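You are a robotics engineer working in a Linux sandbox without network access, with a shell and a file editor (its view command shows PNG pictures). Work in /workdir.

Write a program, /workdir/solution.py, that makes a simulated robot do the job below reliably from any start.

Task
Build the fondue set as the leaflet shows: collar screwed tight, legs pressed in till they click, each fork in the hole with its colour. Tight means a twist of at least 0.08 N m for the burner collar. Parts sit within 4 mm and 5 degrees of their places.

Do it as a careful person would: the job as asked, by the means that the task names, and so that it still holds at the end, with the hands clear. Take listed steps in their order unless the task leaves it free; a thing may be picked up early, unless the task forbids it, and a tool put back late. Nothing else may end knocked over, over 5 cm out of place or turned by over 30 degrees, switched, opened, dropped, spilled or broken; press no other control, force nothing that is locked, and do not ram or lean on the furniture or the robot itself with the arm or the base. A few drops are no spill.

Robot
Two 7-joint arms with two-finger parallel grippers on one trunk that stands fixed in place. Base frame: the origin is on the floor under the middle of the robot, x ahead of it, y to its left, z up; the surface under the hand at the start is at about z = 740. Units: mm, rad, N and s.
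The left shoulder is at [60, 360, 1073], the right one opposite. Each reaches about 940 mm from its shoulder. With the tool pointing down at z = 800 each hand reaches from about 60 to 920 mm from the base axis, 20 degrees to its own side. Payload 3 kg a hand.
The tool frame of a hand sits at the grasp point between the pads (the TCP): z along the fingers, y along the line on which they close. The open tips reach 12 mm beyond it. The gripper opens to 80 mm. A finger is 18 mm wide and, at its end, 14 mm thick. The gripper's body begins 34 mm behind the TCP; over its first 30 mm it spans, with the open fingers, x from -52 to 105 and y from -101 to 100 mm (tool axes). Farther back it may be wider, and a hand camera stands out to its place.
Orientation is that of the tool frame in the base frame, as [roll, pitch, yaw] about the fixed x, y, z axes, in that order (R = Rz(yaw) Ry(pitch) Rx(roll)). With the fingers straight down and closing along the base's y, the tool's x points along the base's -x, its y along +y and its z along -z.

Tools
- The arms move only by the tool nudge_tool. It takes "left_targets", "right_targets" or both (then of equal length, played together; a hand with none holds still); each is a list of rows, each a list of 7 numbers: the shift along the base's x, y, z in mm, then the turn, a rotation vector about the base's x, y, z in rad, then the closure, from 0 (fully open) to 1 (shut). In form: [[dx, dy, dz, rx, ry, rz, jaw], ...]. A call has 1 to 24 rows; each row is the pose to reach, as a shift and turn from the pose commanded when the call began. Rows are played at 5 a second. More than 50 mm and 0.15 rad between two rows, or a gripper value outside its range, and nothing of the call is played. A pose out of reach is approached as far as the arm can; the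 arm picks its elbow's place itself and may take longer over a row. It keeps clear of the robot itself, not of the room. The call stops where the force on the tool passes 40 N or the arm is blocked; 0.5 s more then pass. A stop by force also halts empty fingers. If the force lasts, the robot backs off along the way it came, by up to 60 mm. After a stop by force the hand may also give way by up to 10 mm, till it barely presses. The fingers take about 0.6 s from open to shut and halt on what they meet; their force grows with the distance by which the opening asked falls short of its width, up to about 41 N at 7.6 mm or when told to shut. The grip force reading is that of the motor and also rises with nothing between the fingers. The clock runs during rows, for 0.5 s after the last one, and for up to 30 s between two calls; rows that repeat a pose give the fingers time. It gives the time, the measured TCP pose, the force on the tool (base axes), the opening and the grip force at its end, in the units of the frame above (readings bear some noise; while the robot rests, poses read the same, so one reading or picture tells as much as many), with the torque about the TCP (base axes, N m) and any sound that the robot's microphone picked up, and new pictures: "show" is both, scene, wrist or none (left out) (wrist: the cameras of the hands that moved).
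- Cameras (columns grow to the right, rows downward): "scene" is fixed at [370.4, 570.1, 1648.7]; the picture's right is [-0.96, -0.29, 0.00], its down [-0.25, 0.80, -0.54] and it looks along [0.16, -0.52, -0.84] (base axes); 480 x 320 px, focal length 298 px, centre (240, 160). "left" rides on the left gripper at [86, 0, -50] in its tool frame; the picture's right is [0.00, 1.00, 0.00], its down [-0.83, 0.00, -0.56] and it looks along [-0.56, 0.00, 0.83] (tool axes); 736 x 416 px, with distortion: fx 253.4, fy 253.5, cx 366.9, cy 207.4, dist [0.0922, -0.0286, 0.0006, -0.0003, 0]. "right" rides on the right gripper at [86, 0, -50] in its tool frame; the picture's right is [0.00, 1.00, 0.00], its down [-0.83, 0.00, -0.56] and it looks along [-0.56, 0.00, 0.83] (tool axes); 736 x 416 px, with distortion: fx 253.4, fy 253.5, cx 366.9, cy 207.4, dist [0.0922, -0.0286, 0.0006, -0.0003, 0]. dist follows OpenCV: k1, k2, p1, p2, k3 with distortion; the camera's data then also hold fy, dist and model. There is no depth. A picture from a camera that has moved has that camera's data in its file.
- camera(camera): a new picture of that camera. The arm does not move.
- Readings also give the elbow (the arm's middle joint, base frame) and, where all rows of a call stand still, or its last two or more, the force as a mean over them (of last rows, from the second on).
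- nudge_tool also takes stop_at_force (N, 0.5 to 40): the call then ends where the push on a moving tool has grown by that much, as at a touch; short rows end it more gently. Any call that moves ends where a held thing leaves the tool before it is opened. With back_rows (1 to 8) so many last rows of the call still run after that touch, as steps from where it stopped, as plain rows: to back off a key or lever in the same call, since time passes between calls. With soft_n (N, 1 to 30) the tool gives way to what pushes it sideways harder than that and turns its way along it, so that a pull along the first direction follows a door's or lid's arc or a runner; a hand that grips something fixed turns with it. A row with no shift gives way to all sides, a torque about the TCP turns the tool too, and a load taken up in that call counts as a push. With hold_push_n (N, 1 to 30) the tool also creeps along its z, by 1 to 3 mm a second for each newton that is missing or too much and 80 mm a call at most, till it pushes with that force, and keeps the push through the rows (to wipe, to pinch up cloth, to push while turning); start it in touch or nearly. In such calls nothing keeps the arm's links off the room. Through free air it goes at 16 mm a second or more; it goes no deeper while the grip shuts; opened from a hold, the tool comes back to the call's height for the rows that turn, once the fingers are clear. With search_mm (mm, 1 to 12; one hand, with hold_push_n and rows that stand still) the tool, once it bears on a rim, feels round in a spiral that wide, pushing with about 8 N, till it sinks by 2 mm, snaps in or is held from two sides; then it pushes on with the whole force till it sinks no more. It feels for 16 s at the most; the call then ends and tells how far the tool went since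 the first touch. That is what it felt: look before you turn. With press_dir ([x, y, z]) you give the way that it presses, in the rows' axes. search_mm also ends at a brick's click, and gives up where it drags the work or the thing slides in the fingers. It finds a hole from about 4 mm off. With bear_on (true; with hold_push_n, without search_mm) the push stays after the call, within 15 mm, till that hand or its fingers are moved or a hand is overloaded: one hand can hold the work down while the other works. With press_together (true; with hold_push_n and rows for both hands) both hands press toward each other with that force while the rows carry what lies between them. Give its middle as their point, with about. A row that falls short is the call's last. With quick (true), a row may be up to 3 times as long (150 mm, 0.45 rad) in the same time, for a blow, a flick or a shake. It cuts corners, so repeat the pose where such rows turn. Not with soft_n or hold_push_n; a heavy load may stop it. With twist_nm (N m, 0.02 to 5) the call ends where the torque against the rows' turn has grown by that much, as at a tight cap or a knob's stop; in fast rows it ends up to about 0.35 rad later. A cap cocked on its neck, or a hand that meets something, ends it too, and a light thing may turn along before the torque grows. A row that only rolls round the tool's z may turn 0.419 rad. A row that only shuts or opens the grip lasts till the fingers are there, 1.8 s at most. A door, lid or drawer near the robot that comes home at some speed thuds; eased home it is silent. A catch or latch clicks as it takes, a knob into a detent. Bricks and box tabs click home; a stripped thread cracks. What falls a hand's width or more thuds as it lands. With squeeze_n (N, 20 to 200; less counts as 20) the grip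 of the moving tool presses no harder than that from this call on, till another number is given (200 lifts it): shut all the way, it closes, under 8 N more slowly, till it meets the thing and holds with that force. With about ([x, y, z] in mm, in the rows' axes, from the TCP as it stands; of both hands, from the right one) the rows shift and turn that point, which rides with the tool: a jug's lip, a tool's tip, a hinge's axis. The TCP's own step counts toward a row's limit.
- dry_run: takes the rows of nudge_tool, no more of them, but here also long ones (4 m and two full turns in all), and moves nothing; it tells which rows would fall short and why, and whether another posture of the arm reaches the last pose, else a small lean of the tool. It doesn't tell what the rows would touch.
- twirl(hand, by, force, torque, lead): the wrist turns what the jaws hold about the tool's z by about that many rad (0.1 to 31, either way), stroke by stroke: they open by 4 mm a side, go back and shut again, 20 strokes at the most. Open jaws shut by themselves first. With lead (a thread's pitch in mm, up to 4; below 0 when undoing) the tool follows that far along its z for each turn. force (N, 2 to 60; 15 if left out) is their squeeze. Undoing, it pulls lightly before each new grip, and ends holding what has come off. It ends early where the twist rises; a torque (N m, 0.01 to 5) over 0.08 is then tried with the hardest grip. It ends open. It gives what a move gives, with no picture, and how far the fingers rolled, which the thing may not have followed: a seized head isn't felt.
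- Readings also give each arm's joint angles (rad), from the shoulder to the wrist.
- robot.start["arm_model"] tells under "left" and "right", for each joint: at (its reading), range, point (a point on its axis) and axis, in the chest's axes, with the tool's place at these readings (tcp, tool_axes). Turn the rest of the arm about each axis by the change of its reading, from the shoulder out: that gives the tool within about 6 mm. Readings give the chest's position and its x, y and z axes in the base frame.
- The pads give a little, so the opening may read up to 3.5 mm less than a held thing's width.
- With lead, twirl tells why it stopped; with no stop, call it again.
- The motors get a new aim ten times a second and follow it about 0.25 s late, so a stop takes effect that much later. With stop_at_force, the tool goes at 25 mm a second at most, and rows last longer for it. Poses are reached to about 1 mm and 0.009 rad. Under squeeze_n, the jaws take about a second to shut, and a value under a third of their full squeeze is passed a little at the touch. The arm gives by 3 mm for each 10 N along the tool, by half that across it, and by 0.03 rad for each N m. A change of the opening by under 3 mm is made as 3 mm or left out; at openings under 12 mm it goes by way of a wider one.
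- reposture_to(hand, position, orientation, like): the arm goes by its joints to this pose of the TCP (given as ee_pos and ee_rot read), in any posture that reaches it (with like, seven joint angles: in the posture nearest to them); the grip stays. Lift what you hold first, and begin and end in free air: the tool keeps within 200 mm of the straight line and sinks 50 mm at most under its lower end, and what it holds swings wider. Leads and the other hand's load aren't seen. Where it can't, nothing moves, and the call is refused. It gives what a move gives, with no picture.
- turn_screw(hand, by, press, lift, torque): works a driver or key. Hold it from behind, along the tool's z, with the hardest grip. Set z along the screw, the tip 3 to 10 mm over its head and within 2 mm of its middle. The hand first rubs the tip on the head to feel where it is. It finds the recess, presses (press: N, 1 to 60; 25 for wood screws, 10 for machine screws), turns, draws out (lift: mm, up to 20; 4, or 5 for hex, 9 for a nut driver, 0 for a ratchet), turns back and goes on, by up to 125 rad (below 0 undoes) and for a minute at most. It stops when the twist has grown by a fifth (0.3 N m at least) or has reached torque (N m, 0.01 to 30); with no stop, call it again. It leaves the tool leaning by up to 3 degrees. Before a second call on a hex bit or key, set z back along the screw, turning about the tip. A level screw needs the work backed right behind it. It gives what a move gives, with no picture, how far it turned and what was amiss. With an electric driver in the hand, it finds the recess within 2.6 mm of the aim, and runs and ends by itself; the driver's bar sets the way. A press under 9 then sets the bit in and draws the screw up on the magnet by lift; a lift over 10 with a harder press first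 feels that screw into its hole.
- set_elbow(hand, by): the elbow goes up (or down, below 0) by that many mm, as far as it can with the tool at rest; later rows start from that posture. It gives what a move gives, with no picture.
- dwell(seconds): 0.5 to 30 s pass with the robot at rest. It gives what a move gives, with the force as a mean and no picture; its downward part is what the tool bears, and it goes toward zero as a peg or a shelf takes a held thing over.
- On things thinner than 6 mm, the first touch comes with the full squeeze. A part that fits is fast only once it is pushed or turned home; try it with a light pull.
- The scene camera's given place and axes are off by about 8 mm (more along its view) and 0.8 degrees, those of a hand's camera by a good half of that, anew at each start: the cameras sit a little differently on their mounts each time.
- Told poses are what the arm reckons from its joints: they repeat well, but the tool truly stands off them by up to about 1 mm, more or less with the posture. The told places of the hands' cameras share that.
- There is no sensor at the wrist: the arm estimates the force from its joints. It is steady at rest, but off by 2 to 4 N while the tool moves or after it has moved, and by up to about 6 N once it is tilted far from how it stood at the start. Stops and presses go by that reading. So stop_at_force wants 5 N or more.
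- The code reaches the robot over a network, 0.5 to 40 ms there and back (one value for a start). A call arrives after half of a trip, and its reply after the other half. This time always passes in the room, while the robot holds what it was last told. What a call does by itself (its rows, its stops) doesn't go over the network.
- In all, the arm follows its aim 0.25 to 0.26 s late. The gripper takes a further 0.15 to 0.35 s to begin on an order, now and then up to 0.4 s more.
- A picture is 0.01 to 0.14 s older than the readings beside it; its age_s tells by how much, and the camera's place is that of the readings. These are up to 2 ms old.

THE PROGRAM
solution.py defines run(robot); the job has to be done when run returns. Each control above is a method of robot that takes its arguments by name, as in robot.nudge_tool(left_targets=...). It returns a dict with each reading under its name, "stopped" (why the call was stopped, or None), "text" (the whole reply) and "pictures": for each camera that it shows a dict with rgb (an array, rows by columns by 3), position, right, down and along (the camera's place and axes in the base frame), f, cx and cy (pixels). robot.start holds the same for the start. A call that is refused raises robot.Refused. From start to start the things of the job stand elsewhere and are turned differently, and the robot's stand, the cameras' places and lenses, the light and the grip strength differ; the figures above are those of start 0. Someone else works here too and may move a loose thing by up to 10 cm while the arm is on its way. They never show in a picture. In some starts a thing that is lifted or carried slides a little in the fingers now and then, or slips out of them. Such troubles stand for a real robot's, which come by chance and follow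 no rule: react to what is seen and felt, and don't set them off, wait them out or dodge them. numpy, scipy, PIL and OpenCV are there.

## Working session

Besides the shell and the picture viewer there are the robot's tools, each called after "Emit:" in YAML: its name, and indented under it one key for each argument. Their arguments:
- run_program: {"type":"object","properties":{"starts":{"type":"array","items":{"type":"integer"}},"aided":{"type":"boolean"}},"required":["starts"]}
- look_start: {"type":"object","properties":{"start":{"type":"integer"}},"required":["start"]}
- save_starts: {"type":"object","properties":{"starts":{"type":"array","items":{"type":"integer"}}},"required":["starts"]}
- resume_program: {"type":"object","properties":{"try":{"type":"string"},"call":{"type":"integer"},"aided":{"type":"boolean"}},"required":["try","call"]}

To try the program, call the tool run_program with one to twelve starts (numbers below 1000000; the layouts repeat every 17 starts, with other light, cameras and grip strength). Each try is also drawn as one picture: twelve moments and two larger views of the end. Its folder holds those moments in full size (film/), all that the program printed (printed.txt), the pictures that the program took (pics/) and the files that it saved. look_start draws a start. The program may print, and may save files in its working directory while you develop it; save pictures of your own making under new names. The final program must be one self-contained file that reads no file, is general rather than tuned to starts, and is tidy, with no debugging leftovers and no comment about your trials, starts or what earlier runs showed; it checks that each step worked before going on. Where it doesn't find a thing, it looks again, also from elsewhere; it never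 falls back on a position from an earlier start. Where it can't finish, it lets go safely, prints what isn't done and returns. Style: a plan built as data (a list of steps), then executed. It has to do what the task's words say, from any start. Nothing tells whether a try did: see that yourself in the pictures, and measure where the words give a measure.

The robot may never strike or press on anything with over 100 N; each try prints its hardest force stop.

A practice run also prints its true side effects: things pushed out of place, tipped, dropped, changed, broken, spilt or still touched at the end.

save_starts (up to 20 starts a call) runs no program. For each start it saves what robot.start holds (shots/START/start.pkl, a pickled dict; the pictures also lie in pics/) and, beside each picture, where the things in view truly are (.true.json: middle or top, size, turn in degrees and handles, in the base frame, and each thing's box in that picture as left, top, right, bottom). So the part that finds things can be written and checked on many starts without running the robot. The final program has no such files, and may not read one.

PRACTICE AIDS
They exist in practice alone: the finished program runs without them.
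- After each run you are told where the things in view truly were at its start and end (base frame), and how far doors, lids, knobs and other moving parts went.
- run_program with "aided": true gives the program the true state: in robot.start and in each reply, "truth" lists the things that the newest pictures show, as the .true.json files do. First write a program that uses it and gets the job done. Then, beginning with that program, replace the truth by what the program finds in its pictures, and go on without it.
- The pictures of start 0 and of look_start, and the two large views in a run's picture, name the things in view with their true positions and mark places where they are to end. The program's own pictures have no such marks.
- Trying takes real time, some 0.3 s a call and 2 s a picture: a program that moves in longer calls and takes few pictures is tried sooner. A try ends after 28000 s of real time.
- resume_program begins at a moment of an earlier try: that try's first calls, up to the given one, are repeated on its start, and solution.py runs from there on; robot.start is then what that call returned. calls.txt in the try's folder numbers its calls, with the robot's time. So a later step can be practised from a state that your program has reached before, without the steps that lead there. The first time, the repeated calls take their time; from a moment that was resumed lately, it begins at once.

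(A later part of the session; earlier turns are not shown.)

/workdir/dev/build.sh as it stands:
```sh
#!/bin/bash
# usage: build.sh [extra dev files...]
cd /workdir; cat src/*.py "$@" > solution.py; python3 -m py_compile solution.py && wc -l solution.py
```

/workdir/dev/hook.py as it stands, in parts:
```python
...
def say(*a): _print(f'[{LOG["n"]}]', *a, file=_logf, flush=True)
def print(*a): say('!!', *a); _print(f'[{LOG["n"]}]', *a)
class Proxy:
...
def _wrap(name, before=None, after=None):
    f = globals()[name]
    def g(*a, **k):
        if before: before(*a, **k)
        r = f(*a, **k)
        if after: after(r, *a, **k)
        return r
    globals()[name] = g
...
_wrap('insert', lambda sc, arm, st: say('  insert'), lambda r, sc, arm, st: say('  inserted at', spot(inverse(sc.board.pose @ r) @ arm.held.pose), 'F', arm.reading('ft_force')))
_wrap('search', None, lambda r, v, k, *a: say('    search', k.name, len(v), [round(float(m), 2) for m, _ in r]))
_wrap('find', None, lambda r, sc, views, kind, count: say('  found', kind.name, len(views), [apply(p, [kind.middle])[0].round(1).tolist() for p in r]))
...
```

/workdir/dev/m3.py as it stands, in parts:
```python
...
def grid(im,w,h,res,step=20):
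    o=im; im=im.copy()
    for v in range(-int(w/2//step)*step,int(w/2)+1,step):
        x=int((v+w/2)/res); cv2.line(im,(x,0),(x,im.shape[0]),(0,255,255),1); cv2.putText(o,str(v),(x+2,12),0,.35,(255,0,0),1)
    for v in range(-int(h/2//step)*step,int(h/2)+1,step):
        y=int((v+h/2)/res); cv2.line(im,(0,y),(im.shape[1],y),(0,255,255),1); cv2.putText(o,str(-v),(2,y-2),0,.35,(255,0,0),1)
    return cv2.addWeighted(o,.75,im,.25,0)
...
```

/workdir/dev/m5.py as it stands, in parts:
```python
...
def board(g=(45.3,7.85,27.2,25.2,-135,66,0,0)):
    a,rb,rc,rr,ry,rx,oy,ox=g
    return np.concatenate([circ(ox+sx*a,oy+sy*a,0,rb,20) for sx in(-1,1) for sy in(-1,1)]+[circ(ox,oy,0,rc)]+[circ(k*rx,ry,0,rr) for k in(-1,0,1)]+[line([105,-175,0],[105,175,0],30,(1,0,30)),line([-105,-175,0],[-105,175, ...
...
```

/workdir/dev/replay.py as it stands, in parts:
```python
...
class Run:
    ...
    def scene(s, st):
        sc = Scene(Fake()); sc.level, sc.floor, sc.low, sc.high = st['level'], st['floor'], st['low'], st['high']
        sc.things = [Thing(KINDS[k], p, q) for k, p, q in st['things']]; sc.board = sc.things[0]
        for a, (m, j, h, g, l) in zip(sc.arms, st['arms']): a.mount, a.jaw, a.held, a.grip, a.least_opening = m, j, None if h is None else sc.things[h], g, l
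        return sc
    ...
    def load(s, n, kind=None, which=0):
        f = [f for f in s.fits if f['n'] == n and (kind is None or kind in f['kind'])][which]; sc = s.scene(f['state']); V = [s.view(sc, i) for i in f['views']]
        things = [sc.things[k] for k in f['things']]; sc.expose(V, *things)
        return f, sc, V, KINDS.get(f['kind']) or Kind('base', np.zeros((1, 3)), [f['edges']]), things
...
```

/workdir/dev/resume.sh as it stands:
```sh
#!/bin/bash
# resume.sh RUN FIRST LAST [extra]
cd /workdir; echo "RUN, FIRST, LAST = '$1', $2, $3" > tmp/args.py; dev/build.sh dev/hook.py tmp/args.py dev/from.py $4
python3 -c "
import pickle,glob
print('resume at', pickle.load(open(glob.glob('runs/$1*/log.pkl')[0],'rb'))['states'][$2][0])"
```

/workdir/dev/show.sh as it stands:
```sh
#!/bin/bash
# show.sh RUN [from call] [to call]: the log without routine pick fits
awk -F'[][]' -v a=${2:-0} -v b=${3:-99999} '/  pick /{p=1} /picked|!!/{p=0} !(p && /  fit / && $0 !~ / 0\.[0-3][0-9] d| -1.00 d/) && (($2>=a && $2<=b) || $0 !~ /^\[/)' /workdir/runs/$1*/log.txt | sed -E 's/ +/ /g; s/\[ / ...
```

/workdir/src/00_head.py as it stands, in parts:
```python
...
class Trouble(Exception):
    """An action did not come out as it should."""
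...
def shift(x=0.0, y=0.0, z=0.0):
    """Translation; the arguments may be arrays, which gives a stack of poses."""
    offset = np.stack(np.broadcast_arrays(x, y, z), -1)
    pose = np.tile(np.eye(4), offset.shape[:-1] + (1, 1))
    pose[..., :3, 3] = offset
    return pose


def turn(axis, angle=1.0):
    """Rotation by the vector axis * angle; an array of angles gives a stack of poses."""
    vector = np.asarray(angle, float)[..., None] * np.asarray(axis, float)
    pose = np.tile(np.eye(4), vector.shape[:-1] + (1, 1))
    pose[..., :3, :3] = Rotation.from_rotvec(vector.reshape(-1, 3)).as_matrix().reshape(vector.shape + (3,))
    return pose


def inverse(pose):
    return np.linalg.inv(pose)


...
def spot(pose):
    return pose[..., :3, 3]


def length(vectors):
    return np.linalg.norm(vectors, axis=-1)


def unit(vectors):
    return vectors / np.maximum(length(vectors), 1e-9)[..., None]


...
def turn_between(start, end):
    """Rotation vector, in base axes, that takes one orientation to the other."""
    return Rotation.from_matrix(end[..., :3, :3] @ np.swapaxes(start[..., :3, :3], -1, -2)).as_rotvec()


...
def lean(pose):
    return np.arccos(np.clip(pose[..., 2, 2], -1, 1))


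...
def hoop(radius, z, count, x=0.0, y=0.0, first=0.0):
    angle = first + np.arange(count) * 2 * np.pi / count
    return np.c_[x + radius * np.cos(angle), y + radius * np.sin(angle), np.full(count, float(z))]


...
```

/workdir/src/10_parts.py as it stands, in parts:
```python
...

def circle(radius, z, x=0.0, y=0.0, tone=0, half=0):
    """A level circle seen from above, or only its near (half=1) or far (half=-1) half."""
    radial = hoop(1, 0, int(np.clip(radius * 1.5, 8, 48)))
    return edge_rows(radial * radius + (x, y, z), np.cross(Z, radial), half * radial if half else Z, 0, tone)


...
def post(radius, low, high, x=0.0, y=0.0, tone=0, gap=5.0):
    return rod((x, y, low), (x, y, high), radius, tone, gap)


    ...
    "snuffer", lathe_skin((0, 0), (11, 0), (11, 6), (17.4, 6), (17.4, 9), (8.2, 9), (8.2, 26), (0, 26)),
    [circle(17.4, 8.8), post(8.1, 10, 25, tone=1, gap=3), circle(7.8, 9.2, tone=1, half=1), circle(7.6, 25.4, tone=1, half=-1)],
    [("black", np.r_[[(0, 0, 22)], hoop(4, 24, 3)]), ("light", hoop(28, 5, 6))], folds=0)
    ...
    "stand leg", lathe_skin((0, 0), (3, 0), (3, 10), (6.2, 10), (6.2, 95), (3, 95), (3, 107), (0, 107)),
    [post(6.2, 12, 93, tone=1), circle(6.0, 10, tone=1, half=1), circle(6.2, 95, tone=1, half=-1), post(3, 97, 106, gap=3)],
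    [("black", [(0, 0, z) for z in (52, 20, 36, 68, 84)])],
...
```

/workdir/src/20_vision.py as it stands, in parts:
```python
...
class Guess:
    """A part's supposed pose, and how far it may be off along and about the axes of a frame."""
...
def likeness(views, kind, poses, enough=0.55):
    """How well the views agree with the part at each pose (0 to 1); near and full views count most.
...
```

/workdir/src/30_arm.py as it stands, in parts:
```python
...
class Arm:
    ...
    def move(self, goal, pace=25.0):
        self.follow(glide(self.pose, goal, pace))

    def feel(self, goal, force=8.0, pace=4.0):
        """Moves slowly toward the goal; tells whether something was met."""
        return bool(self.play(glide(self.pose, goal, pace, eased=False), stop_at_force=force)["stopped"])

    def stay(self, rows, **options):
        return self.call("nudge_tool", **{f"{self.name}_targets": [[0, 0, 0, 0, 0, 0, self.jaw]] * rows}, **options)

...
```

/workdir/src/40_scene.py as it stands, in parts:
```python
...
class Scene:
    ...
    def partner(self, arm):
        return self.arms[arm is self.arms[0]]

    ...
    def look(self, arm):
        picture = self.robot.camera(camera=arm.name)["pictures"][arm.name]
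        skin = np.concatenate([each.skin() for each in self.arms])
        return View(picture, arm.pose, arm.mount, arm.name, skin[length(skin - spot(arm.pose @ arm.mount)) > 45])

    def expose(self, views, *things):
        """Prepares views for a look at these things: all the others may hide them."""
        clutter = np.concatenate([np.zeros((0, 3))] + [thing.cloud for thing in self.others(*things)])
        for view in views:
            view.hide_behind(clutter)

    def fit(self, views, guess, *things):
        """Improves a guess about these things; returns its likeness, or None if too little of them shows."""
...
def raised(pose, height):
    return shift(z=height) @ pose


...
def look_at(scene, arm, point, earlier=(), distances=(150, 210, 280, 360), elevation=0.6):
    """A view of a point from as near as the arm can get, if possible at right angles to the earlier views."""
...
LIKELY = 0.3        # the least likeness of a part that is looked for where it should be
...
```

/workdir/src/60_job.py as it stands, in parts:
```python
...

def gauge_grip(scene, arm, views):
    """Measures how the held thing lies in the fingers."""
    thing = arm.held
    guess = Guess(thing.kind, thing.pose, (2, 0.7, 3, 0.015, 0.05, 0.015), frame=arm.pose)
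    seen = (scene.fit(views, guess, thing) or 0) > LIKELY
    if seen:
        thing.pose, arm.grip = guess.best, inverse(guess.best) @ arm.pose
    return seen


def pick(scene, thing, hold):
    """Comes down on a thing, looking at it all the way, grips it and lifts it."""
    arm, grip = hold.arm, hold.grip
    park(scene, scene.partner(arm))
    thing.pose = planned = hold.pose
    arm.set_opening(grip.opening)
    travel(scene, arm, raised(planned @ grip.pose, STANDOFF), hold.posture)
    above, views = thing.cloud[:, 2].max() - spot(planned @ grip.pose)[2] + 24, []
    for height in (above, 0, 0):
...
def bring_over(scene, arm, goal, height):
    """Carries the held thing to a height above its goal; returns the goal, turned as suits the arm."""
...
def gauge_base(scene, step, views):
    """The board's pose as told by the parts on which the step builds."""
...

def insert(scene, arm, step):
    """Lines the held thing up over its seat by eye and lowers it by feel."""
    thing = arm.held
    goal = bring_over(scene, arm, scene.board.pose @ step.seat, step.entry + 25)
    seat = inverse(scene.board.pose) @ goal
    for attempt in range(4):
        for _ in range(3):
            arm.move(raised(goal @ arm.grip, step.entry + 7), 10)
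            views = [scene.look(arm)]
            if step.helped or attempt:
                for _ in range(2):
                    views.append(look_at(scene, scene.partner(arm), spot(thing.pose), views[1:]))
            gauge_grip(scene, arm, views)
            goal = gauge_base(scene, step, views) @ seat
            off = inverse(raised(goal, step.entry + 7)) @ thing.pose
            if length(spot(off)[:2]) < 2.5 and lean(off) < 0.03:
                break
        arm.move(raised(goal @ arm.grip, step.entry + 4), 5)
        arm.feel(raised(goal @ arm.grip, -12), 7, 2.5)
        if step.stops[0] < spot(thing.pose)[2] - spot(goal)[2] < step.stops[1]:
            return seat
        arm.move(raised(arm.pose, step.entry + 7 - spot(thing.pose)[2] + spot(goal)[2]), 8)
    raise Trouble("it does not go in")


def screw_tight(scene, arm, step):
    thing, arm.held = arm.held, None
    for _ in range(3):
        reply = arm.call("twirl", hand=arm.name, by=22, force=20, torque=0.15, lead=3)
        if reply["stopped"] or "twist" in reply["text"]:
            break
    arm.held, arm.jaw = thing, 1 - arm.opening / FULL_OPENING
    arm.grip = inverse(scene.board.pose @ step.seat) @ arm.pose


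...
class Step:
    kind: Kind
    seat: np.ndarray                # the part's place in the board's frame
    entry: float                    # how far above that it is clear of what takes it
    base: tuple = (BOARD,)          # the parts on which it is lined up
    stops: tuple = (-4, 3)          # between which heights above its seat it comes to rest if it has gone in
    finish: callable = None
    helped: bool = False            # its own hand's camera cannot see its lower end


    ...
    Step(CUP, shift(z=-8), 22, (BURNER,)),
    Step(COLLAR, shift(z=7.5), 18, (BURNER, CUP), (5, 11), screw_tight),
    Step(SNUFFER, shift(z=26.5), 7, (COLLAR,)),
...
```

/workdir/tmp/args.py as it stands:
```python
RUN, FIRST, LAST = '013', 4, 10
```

View /workdir/runs/015_start0/film.png

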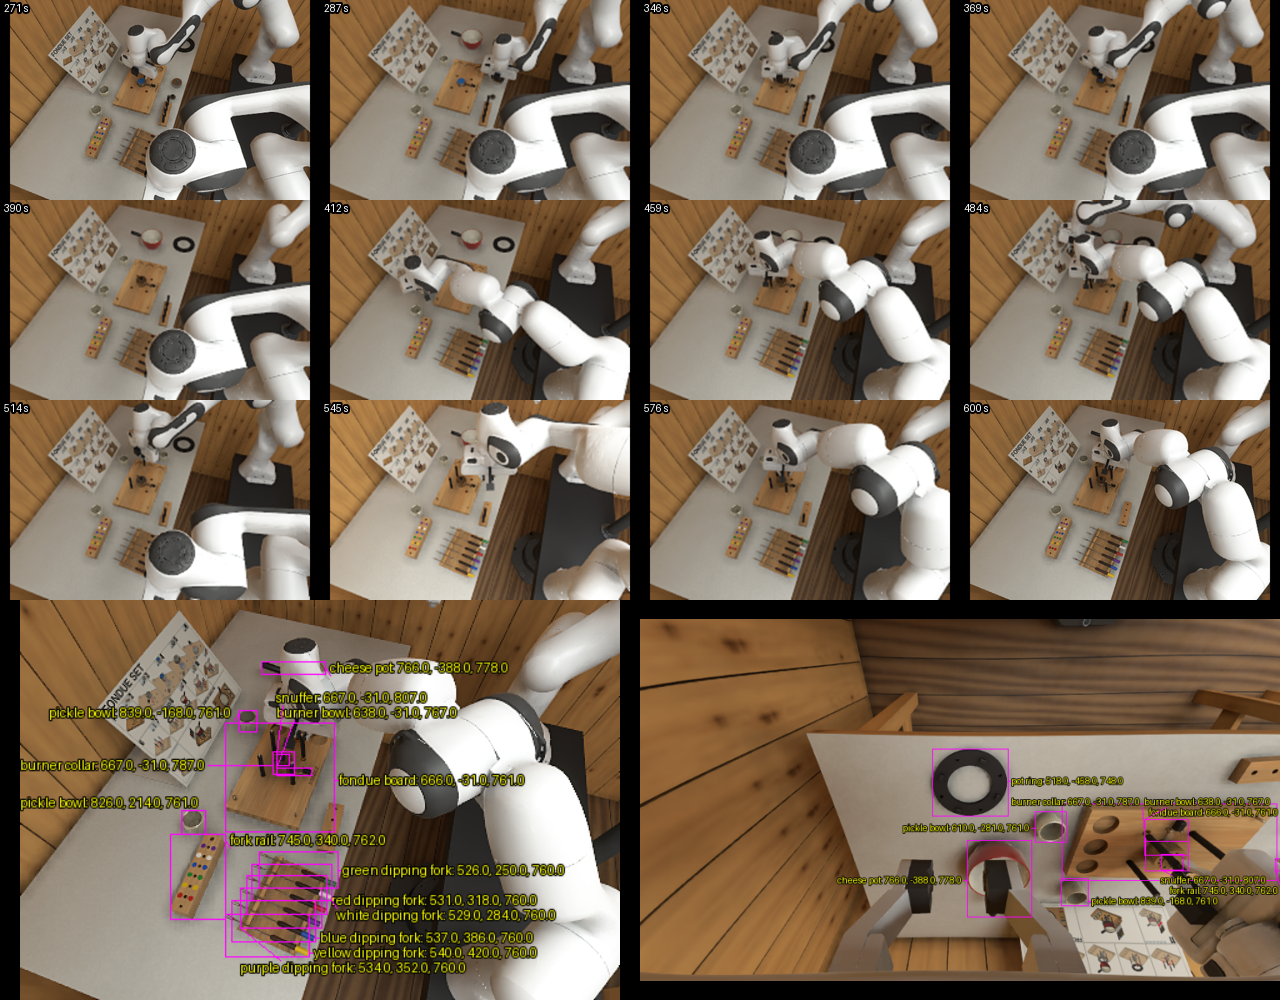

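```bash
cd /workdir && awk -F'[][]' '$2>=260' runs/015*/log.txt | cut -c1-200 | head -20; python3 - <<'E'
import pickle,glob,numpy as np
L=pickle.load(open(glob.glob('runs/015*/log.pkl')[0],'rb'))
for n in range(268,277):
    r=L['reads'].get(n)
    if r:
        for h in ('left',): print(n,h,r[h+'_ee_pos'],r[h+'_ee_rot'],r[h+'_ft_force'],r[h+'_moment'],r[h+'_opening'], r['left_joint angles'], r['left_elbow'])
E
ls runs/015*/film runs/015*/pics | head -60
```

```text
[260]     fit stand leg x1 0.73 d [-0.28  0.52  0.11] [ 1.5  0.5 -0. ]
[260] === 7 stand leg t=573 real=357
[260]   pick left [475. 161. 800.] cost 0.4 grip [ 0.  0. 80.] z [ 0.  0. -1.] q [ 0.45 -0.02  0.    2.52 -0.    0.65 -0.79]
[263]     fit stand leg x1 0.73 d [ 0.04 -0.03  0.12] [0. 0. 0.]
[263]     fit stand leg x1 0.73 d [-0.01  0.02  0.11] [ 0.  0. -0.]
[265]     fit stand leg x1 0.80 d [-0.31  0.57  0.26] [0. 0. 0.]
[265]     fit stand leg x2 0.78 d [ 0.06 -0.07  0.1 ] [-0.  0.  0.]
[268]     fit stand leg x1 0.87 d [-0.08  0.53  0.22] [-0. -0.  0.]
[268]     fit stand leg x2 0.84 d [-0.06  0.    0.22] [-0.  -0.1  0. ]
[271]     fit stand leg x1 0.57 d [0.43 0.29 1.1 ] [0.4 0.5 0. ]
[271]   picked: op 11.6 F [ 0.2  0.1 -0.1] M [0.1  0.14 0.03]
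[271]   insert
[276]    l {} [624.5 -80.1 867.5] F [ 0.1 -0.1  2.1] op 11.6 | stops so far: 1, the hardest at 42 N / stopped in row 4 (left hand): the force on the tool passed its limit at 42 N (the readings are fro
[276] !! stand leg: the left arm was stopped: stopped in row 4 (left hand): the force on the tool passed its limit at 42 N (the readings are from after the stop); the commanded pose is now the measure
[276] t = insert(scene, hold.arm, step)
[276] END t=600 real=385
269 left [474.4, 161.7, 827.4] [-3.14, -0.009, 1.91] [0.7, 0.5, 0.4] [-0.04, 0.31, -0.01] 13.0 [0.438, 0.236, 0.007, 2.525, -0.016, 0.387, -0.773] [198.9, 294.0, 1360.9]
270 left [474.7, 162.0, 862.7] [-3.14, -0.009, 1.91] [0.2, 0.1, -0.1] [0.1, 0.14, 0.03] 11.6 [0.433, 0.138, 0.012, 2.532, -0.012, 0.48, -0.777] [173.1, 307.2, 1375.1]
272 left [533.6, 66.4, 900.2] [3.14, 0.0, 1.776] [-0.1, 0.8, 1.0] [-0.01, 0.18, 0.04] 11.6 [0.482, 0.272, 0.075, 2.194, -0.035, 0.675, -0.785] [203.2, 278.0, 1354.9]
273 left [620.4, -76.6, 900.8] [3.14, -0.002, 1.579] [-0.1, 0.0, -0.3] [-0.05, 0.17, 0.03] 11.6 [0.593, 0.682, 0.087, 1.518, -0.07, 0.942, -0.86] [274.2, 207.0, 1266.0]
274 left [621.5, -76.1, 871.0] [3.136, 0.009, 1.59] [0.1, -0.6, 2.1] [0.08, 0.07, 0.12] 11.6 [0.59, 0.724, 0.087, 1.531, -0.07, 0.881, -0.853] [281.1, 203.0, 1254.9]
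275 left [624.3, -79.2, 869.2] [3.12, 0.007, 1.58] [-2.5, -0.5, 24.0] [0.01, 0.15, 0.05] 11.6 [0.595, 0.737, 0.084, 1.517, -0.082, 0.871, -0.852] [282.0, 201.0, 1252.0]
276 left [624.5, -80.1, 867.5] [3.131, 0.01, 1.579] [0.1, -0.1, 2.1] [0.16, 0.26, -0.03] 11.6 [0.588, 0.744, 0.093, 1.51, -0.08, 0.878, -0.857] [284.1, 201.9, 1250.1]
runs/015_start0/film:
00_271s.png
01_287s.png
02_346s.png
03_369s.png
04_390s.png
05_412s.png
06_459s.png
07_484s.png
08_514s.png
09_545s.png
10_576s.png
11_600s.png

runs/015_start0/pics:
215_left.json
215_left.png
217_left.json
217_left.png
219_left.json
219_left.png
222_left.json
222_left.png
226_left.json
226_left.png
232_left.json
232_left.png
236_right.json
236_right.png
239_right.json
239_right.png
248_left.json
248_left.png
253_right.json
253_right.png
255_right.json
255_right.png
257_right.json
257_right.png
260_right.json
260_right.png
265_right.json
265_right.png
273_right.json
273_right.png
281_left.json
281_left.png
283_left.json
283_left.png
285_left.json
285_left.png
288_left.json
288_left.png
291_left.json
291_left.png
298_left.json
298_left.png
302_left.json
302_left.png
304_left.json
```

```bash
cd /workdir && PAD=70 S=500 python3 dev/replay.py 015 250 271 2>&1 | tail -3; grep -n "fit stand leg" runs/015*/log.txt | sed -n '18,26p'
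```

```text
35:[228]     fit stand leg x1 0.78 d [0.2  0.1  2.28] [-0.  -1.4  0. ]
41:[236]     fit stand leg x1 0.75 d [-0.23 -0.79 -0.26] [-1.1  0.6  0. ]
44:[243]     fit stand leg x1 0.71 d [ 0.21 -0.24  0.07] [0.  0.1 0. ]
45:[243]     fit stand leg x1 0.70 d [-0.01 -0.01  0.06] [0. 0. 0.]
46:[245]     fit stand leg x1 0.64 d [-0.2   0.68  0.15] [0. 0. 0.]
47:[245]     fit stand leg x2 0.65 d [ 0.03 -0.15  0.04] [ 0. -0. -0.]
48:[247]     fit stand leg x1 0.66 d [ 0.11  0.01 -0.  ] [ 0. -0. -0.]
49:[247]     fit stand leg x2 0.64 d [-0.06  0.18  0.06] [-0. -0. -0.]
50:[250]     fit stand leg x1 0.72 d [ 0.92  0.31 -0.84] [-0.1 -0.4  0. ]
```

View /workdir/tmp/a.png

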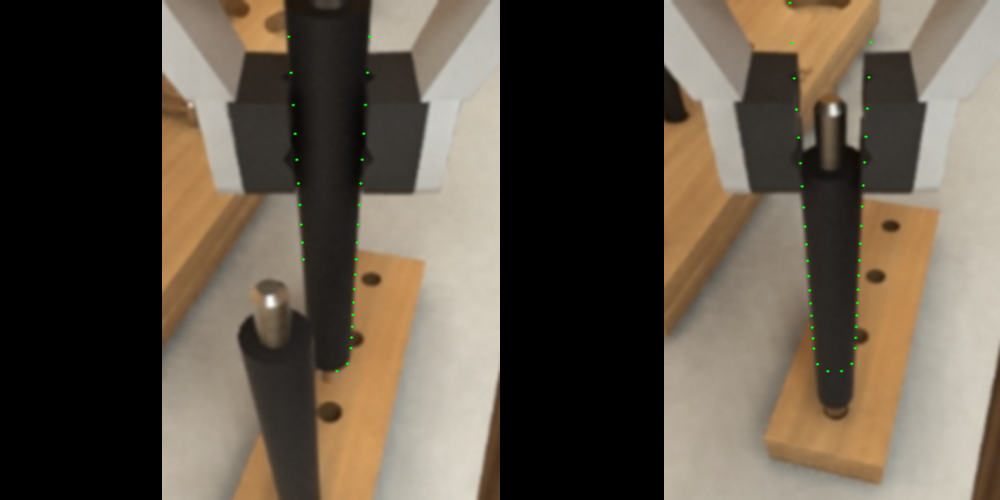

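```bash
cd /workdir && cat > dev/t13.py <<'E'
from replay import *
def slid_poses(arm, pose):
    x, z, a = (g.ravel() for g in np.meshgrid(np.arange(-12, 13, 2.), np.arange(-8, 33, 2.), np.arange(-0.3, 0.31, 0.03)))
    return arm.pose @ shift(x, 0, z) @ turn(Y, a) @ inverse(arm.pose) @ pose, np.c_[x, z, a]
for name in sys.argv[1:]:
    R = Run(name)
    for k, f in enumerate(R.fits):
        if abs(f['slack'][4] - 0.05) < 1e-6 and all(v['n'] in R.pics for v in f['views']):
            f, sc, V, kind, th = R.load(f['n'], f['kind'])
            arm = [a for a in sc.arms if a.held][0]
            t = time.time(); P, c = slid_poses(arm, f['pose']); m = likeness(V, kind, P, 0.05); b = np.argmax(m); near = (np.abs(c) <= (3, 4, 0.05)).all(1)
            print(name, f['n'], kind.name, len(V), 'fit %.2f' % (f['m'] or -1), 'near %.2f' % m[near].max(), 'best %.2f' % m[b], c[b], '%.1fs' % (time.time() - t))
E
cd dev && python3 t13.py 015 013 009 2>&1 | tail -40
```

```text
015 188 stand leg 1 fit 0.59 near 0.61 best 0.66 [ 4.   -6.   -0.27] 0.6s
015 192 stand leg 1 fit 0.80 near 0.83 best 0.84 [-8.    0.    0.12] 0.5s
015 204 stand leg 3 fit 0.75 near 0.77 best 0.77 [ 0.  0. -0.] 1.5s
015 224 stand leg 1 fit 0.69 near 0.71 best 0.81 [-12.    32.    -0.12] 0.5s
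015 228 stand leg 1 fit 0.78 near 0.78 best 0.82 [-10.     8.     0.09] 0.5s
015 250 stand leg 1 fit 0.72 near 0.70 best 0.73 [-12.     4.     0.15] 0.5s
015 253 stand leg 1 fit 0.75 near 0.78 best 0.79 [-6.    2.    0.09] 0.5s
015 271 stand leg 1 fit 0.57 near 0.61 best 0.82 [-8.   32.    0.06] 0.5s
013 125 burner collar 1 fit 0.74 near 0.72 best 0.72 [ 0.  0. -0.] 1.2s
013 128 burner collar 1 fit 0.77 near 0.77 best 0.77 [ 0.  0. -0.] 0.8s
013 145 snuffer 1 fit 0.46 near 0.51 best 0.52 [ 0.    2.   -0.27] 0.5s
013 148 snuffer 1 fit 0.44 near 0.45 best 0.51 [ 4.   -2.   -0.27] 0.5s
013 169 pickle bowl 1 fit 0.67 near 0.69 best 0.69 [-6.  2. -0.] 0.8s
013 173 pickle bowl 1 fit 0.63 near 0.59 best 0.61 [-4.  2. -0.] 0.8s
013 187 stand leg 1 fit 0.62 near 0.61 best 0.72 [-4.   -6.   -0.06] 0.5s
013 191 stand leg 1 fit 0.81 near 0.82 best 0.84 [-4.   -4.    0.09] 0.5s
013 202 stand leg 3 fit 0.76 near 0.77 best 0.77 [ 0.  0. -0.] 1.4s
013 228 stand leg 1 fit 0.74 near 0.18 best 0.41 [-10.   -2.   -0.3] 0.4s
013 231 stand leg 1 fit 0.78 near 0.72 best 0.76 [-6.   -8.    0.21] 0.4s
013 242 stand leg 3 fit 0.77 near 0.72 best 0.74 [ 0.   -6.    0.06] 1.3s
013 248 stand leg 3 fit 0.67 near 0.74 best 0.74 [ 0.   -2.    0.03] 1.2s
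013 256 stand leg 3 fit 0.77 near 0.77 best 0.78 [0.   0.   0.06] 1.2s
009 81 burner bowl 1 fit 0.77 near 0.76 best 0.76 [ 0.  0. -0.] 0.8s
009 85 burner bowl 1 fit 0.72 near 0.73 best 0.73 [0.   0.   0.03] 0.6s
009 104 fuel cup 1 fit 0.75 near 0.76 best 0.76 [0.   0.   0.03] 0.4s
009 108 fuel cup 1 fit 0.77 near 0.77 best 0.77 [0.   0.   0.03] 0.4s
009 127 burner collar 1 fit 0.68 near 0.70 best 0.70 [ 0.  0. -0.] 0.6s
009 131 burner collar 1 fit 0.70 near 0.72 best 0.72 [0.   0.   0.03] 0.6s
009 154 snuffer 1 fit 0.47 near 0.51 best 0.51 [ 0.    2.   -0.24] 0.3s
009 158 snuffer 1 fit 0.43 near 0.45 best 0.47 [ 0.    2.   -0.27] 0.4s
009 160 snuffer 1 fit 0.42 near 0.43 best 0.49 [ 2.    0.   -0.21] 0.4s
009 162 snuffer 1 fit 0.44 near 0.45 best 0.50 [ 2.    0.   -0.21] 0.4s
009 186 pickle bowl 1 fit 0.61 near 0.65 best 0.65 [-2.  0. -0.] 0.7s
009 190 pickle bowl 1 fit 0.66 near 0.59 best 0.59 [2.   0.   0.03] 0.6s
009 223 stand leg 1 fit 0.67 near 0.70 best 0.76 [-4.    0.   -0.12] 0.4s
009 227 stand leg 1 fit 0.80 near 0.83 best 0.84 [-6.   -4.    0.12] 0.4s
009 250 stand leg 1 fit 0.75 near 0.22 best 0.43 [-4.  -8.  -0.3] 0.4s
009 253 stand leg 1 fit 0.79 near 0.74 best 0.78 [-4.   -8.    0.18] 0.4s
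```

```bash
cd /workdir && cat > dev/x2.py <<'E'
def dev_run(robot):
    def p(tag, r):
        print(tag, r['t'], r['left_ee_pos'], r['left_ee_rot'], r['left_ft_force'], r['left_opening'], '|', [l for l in r['text'].split('\n') if not re.match(r'(t:|left_|right_|chest|\w+ joints allow)', l) and l.strip()])
        return r
    Z7 = lambda z=0, j=1, x=0, y=0: [x, y, z, 0, 0, 0, j]
    p('d', robot.dwell(seconds=0.5))
    p('up', robot.nudge_tool(left_targets=[Z7(4), Z7(4, 1, 2, -1.5), Z7(4, 1, 2, -1.5)]))
    p('dn', robot.nudge_tool(left_targets=[Z7(-2), Z7(-4), Z7(-6), Z7(-8)], stop_at_force=7))
    p('search', robot.nudge_tool(left_targets=[Z7()] * 4, hold_push_n=8, search_mm=6, press_dir=[0, 0, -1]))
    r = p('push', robot.nudge_tool(left_targets=[Z7()] * 8, hold_push_n=30))
    print(r.keys())
E
dev/build.sh dev/hook.py dev/x2.py
```

```text
1576 solution.py
```

Emit:
resume_program:
  try: "015_start0"
  call: 194
  aided: true

```text
start 0: the program ran to its end; ended at 469 s after 5 calls; force stops 0; side effects: w leg3 is still touched; picture: runs/016_start0/film.png
truly, at the start (base frame, mm): fondue board middle [667.0, -30.0, 761.0], turned -89.0 degrees; burner bowl middle [495.0, -261.0, 753.0], turned -99.0 degrees; fuel cup middle [461.0, -187.0, 756.0], turned -175.0 degrees; snuffer middle [471.0, -9.0, 753.0], turned -75.0 degrees; pot ring middle [518.0, -458.0, 748.0], turned -22.0 degrees; cheese pot middle [766.0, -388.0, 778.0], turned 90.0 degrees; fork rail middle [745.0, 340.0, 762.0], turned -177.0 degrees; red dipping fork middle [531.0, 318.0, 760.0], turned -95.0 degrees; yellow dipping fork middle [540.0, 420.0, 760.0], turned -95.0 degrees; green dipping fork middle [526.0, 250.0, 760.0], turned -95.0 degrees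; blue dipping fork middle [537.0, 386.0, 760.0], turned -95.0 degrees; white dipping fork middle [529.0, 284.0, 760.0], turned -95.0 degrees; purple dipping fork middle [534.0, 352.0, 760.0], turned -95.0 degrees; pickle bowl middle [826.0, 214.0, 761.0], turned -136.0 degrees; pickle bowl middle [846.0, 87.0, 761.0], turned 131.0 degrees; pickle bowl middle [839.0, -168.0, 761.0], turned -43.0 degrees
truly, at the end (base frame, mm): fondue board middle [666.0, -31.0, 761.0], turned -89.0 degrees; burner bowl middle [638.0, -31.0, 767.0], turned -90.0 degrees; snuffer middle [666.0, -31.0, 807.0], turned -119.0 degrees; pot ring middle [518.0, -458.0, 748.0], turned -22.0 degrees; cheese pot middle [766.0, -388.0, 778.0], turned 90.0 degrees; fork rail middle [745.0, 340.0, 762.0], turned -177.0 degrees; red dipping fork middle [531.0, 318.0, 760.0], turned -95.0 degrees; yellow dipping fork middle [540.0, 420.0, 760.0], turned -95.0 degrees; green dipping fork middle [526.0, 250.0, 760.0], turned -95.0 degrees; blue dipping fork middle [537.0, 386.0, 760.0], turned -95.0 degrees; white dipping fork middle [529.0, 284.0, 760.0], turned -95.0 degrees; purple dipping fork middle [534.0, 352.0, 760.0], turned -95.0 degrees; pickle bowl middle [826.0, 214.0, 761.0], turned -136.0 degrees; pickle bowl middle [610.0, -281.0, 761.0], turned 117.0 degrees; pickle bowl middle [839.0, -168.0, 761.0], turned -43.0 degrees; burner collar middle [667.0, -31.0, 787.0], turned -155.0 degrees
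[1] d 457.6 [711.7, 13.5, 846.2] [-3.136, -0.002, 1.832] [0.2, 0.8, 2.6] 13.0 | []
[2] up 458.7 [713.3, 11.7, 849.8] [-3.138, -0.002, 1.832] [0.3, 1.5, -0.2] 13.0 | []
[3] dn 460.3 [714.3, 11.6, 846.2] [-3.138, -0.002, 1.832] [0.6, 1.7, 0.3] 13.0 | ["stopped in row 4 (left hand): the force on the tool changed by as much as was asked; the commanded pose now lies on the row's line, as far along as the tool got"]
[4] search 466.6 [714.0, 16.7, 836.3] [-3.117, -0.005, 1.836] [-2.5, 0.2, 3.1] 13.0 | ['the left tool went since the first touch: [-0.2, 5.1, -9.7]', 'stopped in row 4 (left hand): it sank and bears again, or is held from two sides; the commanded pose is now the measured one']
[5] push 468.8 [713.7, 15.6, 835.0] [-3.124, -0.004, 1.836] [-14.9, 6.8, 30.2] 13.0 | ['heard: snap']
[5] dict_keys(['stopped', 'text', 't', 'left_ee_pos', 'left_ee_rot', 'left_ft_force', 'left_mean force', 'left_moment', 'left_opening', 'left_gripper_force', 'left_joint angles', 'left_elbow', 'right_ee_pos', 'right_ee_rot', 'right_ft_force', 'right_mean force', 'right_moment', 'right_opening', 'right_gripper_force', 'right_joint angles', 'right_elbow', "left joints allow a turn about the tool's z of", 'chest position', 'chest axes', 'heard', 'truth', 'pictures'])
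```

```bash
cd /workdir && grep -E "fit (snuffer|pickle|burner collar)" runs/013*/log.txt | cut -c1-110; PAD=25 S=420 python3 dev/replay.py 013 140:snuffer 145 148:snuffer 166 169 173 2>&1 | tail -3
```

```text
[118]     fit burner collar x1 0.76 d [-0.27 -1.47  0.71] [ 0.1 -0.  -0.1]
[118]     fit burner collar x1 0.77 d [ 0.   -0.26  0.57] [ 0.1 -0.   0. ]
[120]     fit burner collar x1 0.79 d [ 0.05 -0.66  0.32] [0. 0. 0.]
[120]     fit burner collar x2 0.78 d [ 0.    0.41 -0.17] [ 0.1  0.  -0. ]
[122]     fit burner collar x1 0.79 d [-0.16 -0.74 -0.04] [-0.   0.1  0.1]
[122]     fit burner collar x2 0.78 d [ 0.07  0.61 -0.24] [ 0.1  0.1 -0.1]
[125]     fit burner collar x1 0.74 d [0.09 0.3  0.08] [ 0.  -0.1  0. ]
[128]     fit burner collar x1 0.77 d [ 0.05  0.08 -0.02] [0.1 0.1 0. ]
[133]     fit burner collar x1 0.32 d [ 0.36 -2.39  3.45] [ 0.8  0.9 -5.5]
[138]     fit snuffer x1 0.72 d [-0.36 -0.93  0.13] [ 0.  0. -0.]
[138]     fit snuffer x1 0.72 d [ 0.02 -0.06  0.12] [ 0.  0. -0.]
[140]     fit snuffer x1 0.70 d [0.01 0.28 0.22] [ 0.   0.  -0.1]
[140]     fit snuffer x2 0.71 d [ 0.12 -0.27  0.33] [ 0.  0. -0.]
[142]     fit snuffer x1 0.55 d [-0.15  0.27 -0.18] [ 0. -0. -0.]
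[142]     fit snuffer x2 0.63 d [ 0.04 -0.04 -0.  ] [ 0.  0. -0.]
[145]     fit snuffer x1 0.46 d [-1.22  0.27  0.95] [-0.1  0.1 -0. ]
[148]     fit snuffer x1 0.44 d [-0.25  0.01  0.24] [ 0.  -0.4  0. ]
[153]     fit snuffer x1 0.53 d [0.16 0.29 0.75] [ 0.6  0.1 -0. ]
[162]     fit pickle bowl x1 0.76 d [0.83 1.42 0.28] [-0.1 -0.   0. ]
[162]     fit pickle bowl x1 0.76 d [-0.    0.03  0.11] [-0. -0. -0.]
[164]     fit pickle bowl x1 0.68 d [ 0.03 -0.04  0.08] [0.1 0.  0. ]
[164]     fit pickle bowl x2 0.70 d [-0.08  0.09  0.06] [ 0.  0. -0.]
[166]     fit pickle bowl x1 0.61 d [ 1.33 -2.24  0.24] [-0.1 -0.1  0. ]
[166]     fit pickle bowl x2 0.65 d [-1.05  1.86 -0.3 ] [0.1 0.1 0. ]
[169]     fit pickle bowl x1 0.67 d [-0.51  0.3  -0.48] [-0.7  1.3  0.2]
[173]     fit pickle bowl x1 0.63 d [0.07 0.17 0.28] [ 0.8 -0.1 -0.3]
```

View /workdir/tmp/a.png

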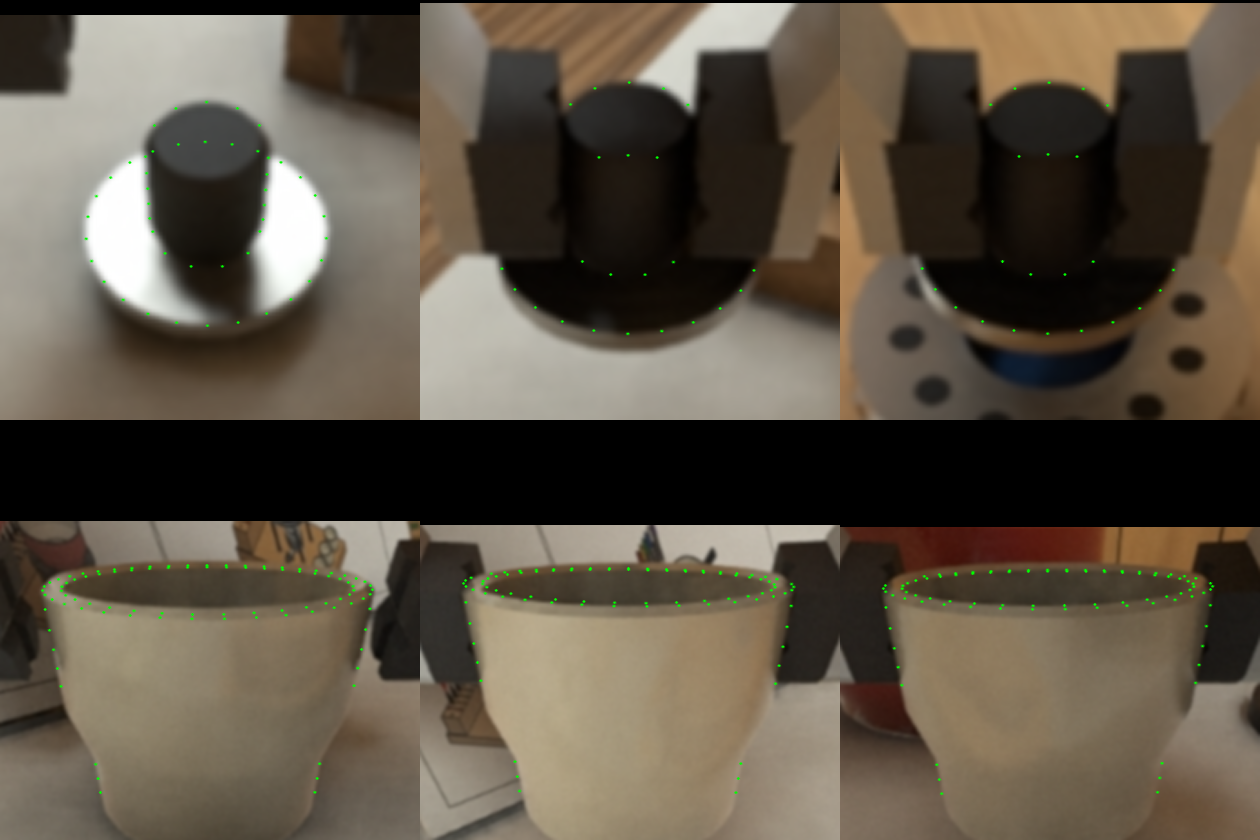

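```bash
cd /workdir && python3 - <<'E'
p='src/10_parts.py'; s=open(p).read()
s=s.replace('''hoop(1, 0, int(np.clip(radius * 1.5, 8, 48)))''','''hoop(1, 0, count or int(np.clip(radius * 1.5, 8, 48)))''').replace("tone=0, half=0):","tone=0, half=0, count=0):")
s=s.replace('''    [circle(17.4, 8.8), post(8.1, 10, 25, tone=1, gap=3), circle(7.8, 9.2, tone=1, half=1), circle(7.6, 25.4, tone=1, half=-1)],''',
'''    [circle(17.4, 8.8), circle(17.4, 6.2, half=1), post(8.1, 10, 25, tone=1, gap=3), circle(7.8, 9.2, tone=1, half=1),
     circle(7.6, 25.4, tone=1, half=-1)],''')
s=s.replace('''    [post(6.2, 12, 93, tone=1), circle(6.0, 10, tone=1, half=1), circle(6.2, 95, tone=1, half=-1), post(3, 97, 106, gap=3)],''',
'''    [post(6.2, 12, 93, tone=1), circle(6.0, 10, tone=1, half=1, count=18), circle(6.2, 95, tone=1, half=-1, count=18), post(3, 97, 106, gap=2)],''')
open(p,'w').write(s)
p='src/60_job.py'; s=open(p).read()
a=s.index('def gauge_grip'); b=s.index('def pick(')
s=s[:a]+'''def gauge_grip(scene, arm, views):
    """Measures how the held thing lies in the fingers; it may have slid down or swung between them."""
    thing, tool = arm.held, arm.pose
    scene.expose(views, thing)
    drop, swing = (grid.ravel() for grid in np.meshgrid(np.arange(-6, 36, 1.5), np.arange(-16, 17) * 0.025))
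    downhill = unit(-tool[2, :3] * (1, 0, 1))
    poses = tool @ shift(*np.outer(downhill, drop)) @ turn(Y, swing) @ inverse(arm.grip)
    doubt = 0.05 * np.minimum(np.abs(drop) / 3, 1) + 0.05 * np.minimum(np.abs(swing) / 0.05, 1)
    best = np.argmax(likeness(views, thing.kind, poses, enough=0.05) - doubt)
    loose = 1 if len(views) > 1 or doubt[best] > 0.03 else 0.2
    guess = Guess(thing.kind, poses[best], np.multiply((2, 0.7, 2, 0.015, 0.03, 0.015), loose), frame=tool)
    seen = (scene.fit(views, guess, thing) or 0) > LIKELY
    if seen:
        thing.pose, arm.grip = guess.best, inverse(guess.best) @ tool
    return seen


'''+s[b:]
a=s.index('def insert('); b=s.index('def screw_tight')
s=s[:a]+'''def insert(scene, arm, step):
    """Lines the held thing up over its seat by eye and lowers it by feel."""
    thing = arm.held
    goal = bring_over(scene, arm, scene.board.pose @ step.seat, step.entry + 45)
    seat = inverse(scene.board.pose) @ goal
    gauge_grip(scene, arm, [scene.look(arm)])

    def height():
        return spot(thing.pose)[2] - spot(goal)[2]

    for attempt in range(4):
        for _ in range(3):
            arm.move(raised(goal @ arm.grip, step.entry + 7), 10)
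            views = [scene.look(arm)]
            if step.helped or attempt:
                for _ in range(2):
                    views.append(look_at(scene, scene.partner(arm), spot(thing.pose), views[1:]))
            gauge_grip(scene, arm, views)
            goal = gauge_base(scene, step, views) @ seat
            off = inverse(raised(goal, step.entry + 7)) @ thing.pose
            if length(spot(off)[:2]) < 2.5 and lean(off) < 0.03:
                break
        arm.move(raised(goal @ arm.grip, step.entry + 4), 5)
        arm.feel(raised(goal @ arm.grip, -12), 7, 2.5)
        if step.gropes and height() > step.stops[1]:
            arm.stay(4, hold_push_n=8, search_mm=5, press_dir=[0, 0, -1])
        if step.stops[0] < height() < step.stops[1]:
            return seat
        arm.move(raised(arm.pose, step.entry + 7 - height()), 8)
    raise Trouble("it does not go in")


'''+s[b:]
s=s.replace("    helped: bool = False ","    gropes: bool = True             # it may feel round for the way in\n    helped: bool = False ")
s=s.replace("(5, 11), screw_tight)","(5, 11), screw_tight, gropes=False)")
open(p,'w').write(s)
p='dev/hook.py'; s=open(p).read()
s=s.replace("_wrap('search',","_G = {}\n_wrap('gauge_grip', lambda sc, arm, v: _G.update(g=arm.grip), lambda r, sc, arm, v: (lambda d: (length(spot(d)) > 2.5 or length(turn_between(np.eye(4), d)) > 0.04 or not r) and say('  GRIP changed', r, spot(d), np.degrees(turn_between(np.eye(4), d)), 'op', arm.opening))(inverse(arm.grip) @ _G['g']))\n_wrap('search',",1)
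open(p,'w').write(s)
E
dev/resume.sh 015 7 10
```

```text
1590 solution.py
resume at 260
```

Emit:
resume_program:
  try: "015_start0"
  call: 260
  aided: true

```text
start 0: the program ran to its end; ended at 806 s after 106 calls; force stops 0; side effects: none; picture: runs/017_start0/film.png
truly, at the start (base frame, mm): fondue board middle [667.0, -30.0, 761.0], turned -89.0 degrees; burner bowl middle [495.0, -261.0, 753.0], turned -99.0 degrees; fuel cup middle [461.0, -187.0, 756.0], turned -175.0 degrees; snuffer middle [471.0, -9.0, 753.0], turned -75.0 degrees; pot ring middle [518.0, -458.0, 748.0], turned -22.0 degrees; cheese pot middle [766.0, -388.0, 778.0], turned 90.0 degrees; fork rail middle [745.0, 340.0, 762.0], turned -177.0 degrees; red dipping fork middle [531.0, 318.0, 760.0], turned -95.0 degrees; yellow dipping fork middle [540.0, 420.0, 760.0], turned -95.0 degrees; green dipping fork middle [526.0, 250.0, 760.0], turned -95.0 degrees; blue dipping fork middle [537.0, 386.0, 760.0], turned -95.0 degrees; white dipping fork middle [529.0, 284.0, 760.0], turned -95.0 degrees; purple dipping fork middle [534.0, 352.0, 760.0], turned -95.0 degrees; pickle bowl middle [826.0, 214.0, 761.0], turned -136.0 degrees; pickle bowl middle [846.0, 87.0, 761.0], turned 131.0 degrees; pickle bowl middle [839.0, -168.0, 761.0], turned -43.0 degrees
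truly, at the end (base frame, mm): fondue board middle [667.0, -30.0, 761.0], turned -89.0 degrees; burner bowl middle [638.0, -31.0, 767.0], turned -90.0 degrees; snuffer middle [667.0, -31.0, 807.0], turned -119.0 degrees; pot ring middle [651.0, -242.0, 785.0], turned -8.0 degrees; cheese pot middle [766.0, -388.0, 778.0], turned 90.0 degrees; fork rail middle [745.0, 340.0, 762.0], turned -177.0 degrees; red dipping fork middle [531.0, 318.0, 760.0], turned -95.0 degrees; yellow dipping fork middle [540.0, 420.0, 760.0], turned -95.0 degrees; green dipping fork middle [526.0, 250.0, 760.0], turned -95.0 degrees; blue dipping fork middle [537.0, 386.0, 760.0], turned -95.0 degrees; white dipping fork middle [529.0, 284.0, 760.0], turned -95.0 degrees; purple dipping fork middle [534.0, 352.0, 760.0], turned -95.0 degrees; pickle bowl middle [826.0, 214.0, 761.0], turned -136.0 degrees; pickle bowl middle [609.0, -281.0, 761.0], turned 117.0 degrees; pickle bowl middle [839.0, -168.0, 761.0], turned -43.0 degrees; burner collar middle [667.0, -31.0, 787.0], turned -155.0 degrees
[300] pot ring: it slipped out of the fingers
[332] pot ring: it cannot be found
[366] pot ring: it cannot be found
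 1581, in run
    try: (globals().get('dev_run') or _run)(Proxy(robot))
  File "solution.py", line 1589, in dev_run
    carry_out(sc, step)
  File "solution.py", line 1554, in g
    r = f(*a, **k)
  File "solution.py", line 1464, in carry_out
    raise Trouble("gave up")
<run_path>.Trouble: gave up
```

```bash
cd /workdir && dev/show.sh 017
```

```text
[261] dwell r {'seconds': 0.5} [379.7 -480. 1079.2] F [0.2 0.6 -0.7] op 25.1 | 
[261] === 7 stand leg t=573 real=127
[261] pick left [475. 161. 800.] cost 0.4 grip [0. 0. 80.] z [0. 0. -1.] q [0.45 -0.02 0. 2.52 -0. 0.65 -0.79]
[271] picked: op 12.7 F [-0.6 -1.1 -1.6] M [0.2 0.06 -0.23]
[271] insert
[273] fit stand leg x1 0.82 d [0.02 0.03 -0.03] [-0. -0. 0.]
[275] fit stand leg x1 0.79 d [0.02 0.03 -0.04] [-0. -0. 0.]
[275] fit board x1 0.56 d [0.79 -0.12 0.07] [0. -0. -0.]
[275] fit base x1 0.56 d [0.03 -0.01 0.02] [0. -0. 0.]
[277] l {'stop_at_force': 7} [621.9 -76.3 845. ] F [-1.5 -1.4 0.5] op 12.7 | stopped in row 4 
[278] l {'hold_push_n': 8, 'search_mm': 5, 'press_dir': [0, 0, -1]} [622.9 -70.5 835.4] F [-4.5 -4.7 9.6] op 12.7 | the left tool went since the first touch: [0.9, 5.7, -1.5]
[278] inserted at [-5. 0.69 0.51] F [-4.5 -4.7 9.6]
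[279] l {'hold_push_n': 30} [623.3 -73.1 834.2] F [-9.6 -0.5 28.7] op 12.7 | heard: snap
[284] fit stand leg x1 0.75 d [0.11 1.13 0.34] [1.4 0. -0. ]
[284] === 8 pot ring t=625 real=197
[284] pick right [517. -458. 748.] cost 0.3 grip [23. 55. 14.] z [0. -0. -1.] q [-0.13 0.07 -0. 2.67 0. 0.4 -0.94]
[298] fit pot ring x1 0.37 d [0.1 -0.02 0.02] [-0. -0.1 0.1]
[298] picked: op 30.5 F [-0.7 -0.4 -2.5] M [0.01 0.01 0.11]
[298] insert
[300] r {} [560.1 -158.8 921.1] F [0.7 -2.4 -0.6] op 0.0 | stopped in row 6 (right hand): the held thing left the tool; the commanded pose is now the measured one
[300] !! pot ring: it slipped out of the fingers
[303] search pot ring 1 [0.04]
[305] search pot ring 2 [0.31]
[307] search pot ring 3 [0.21]
[332] search pot ring 11 [0.18]
[332] !! pot ring: it cannot be found
[335] search pot ring 1 [0.05]
[337] search pot ring 2 [0.3]
[339] search pot ring 3 [0.29]
[366] search pot ring 11 [0.21]
[366] !! pot ring: it cannot be found
[366] Traceback (most recent call last):
 File "solution.py", line 1581, in run
 try: (globals().get('dev_run') or _run)(Proxy(robot))
 File "solution.py", line 1589, in dev_run
 carry_out(sc, step)
 File "solution.py", line 1554, in g
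 r = f(*a, **k)
 File "solution.py", line 1464, in carry_out
 raise Trouble("gave up")
<run_path>.Trouble: gave up

[366] END t=806 real=339
```

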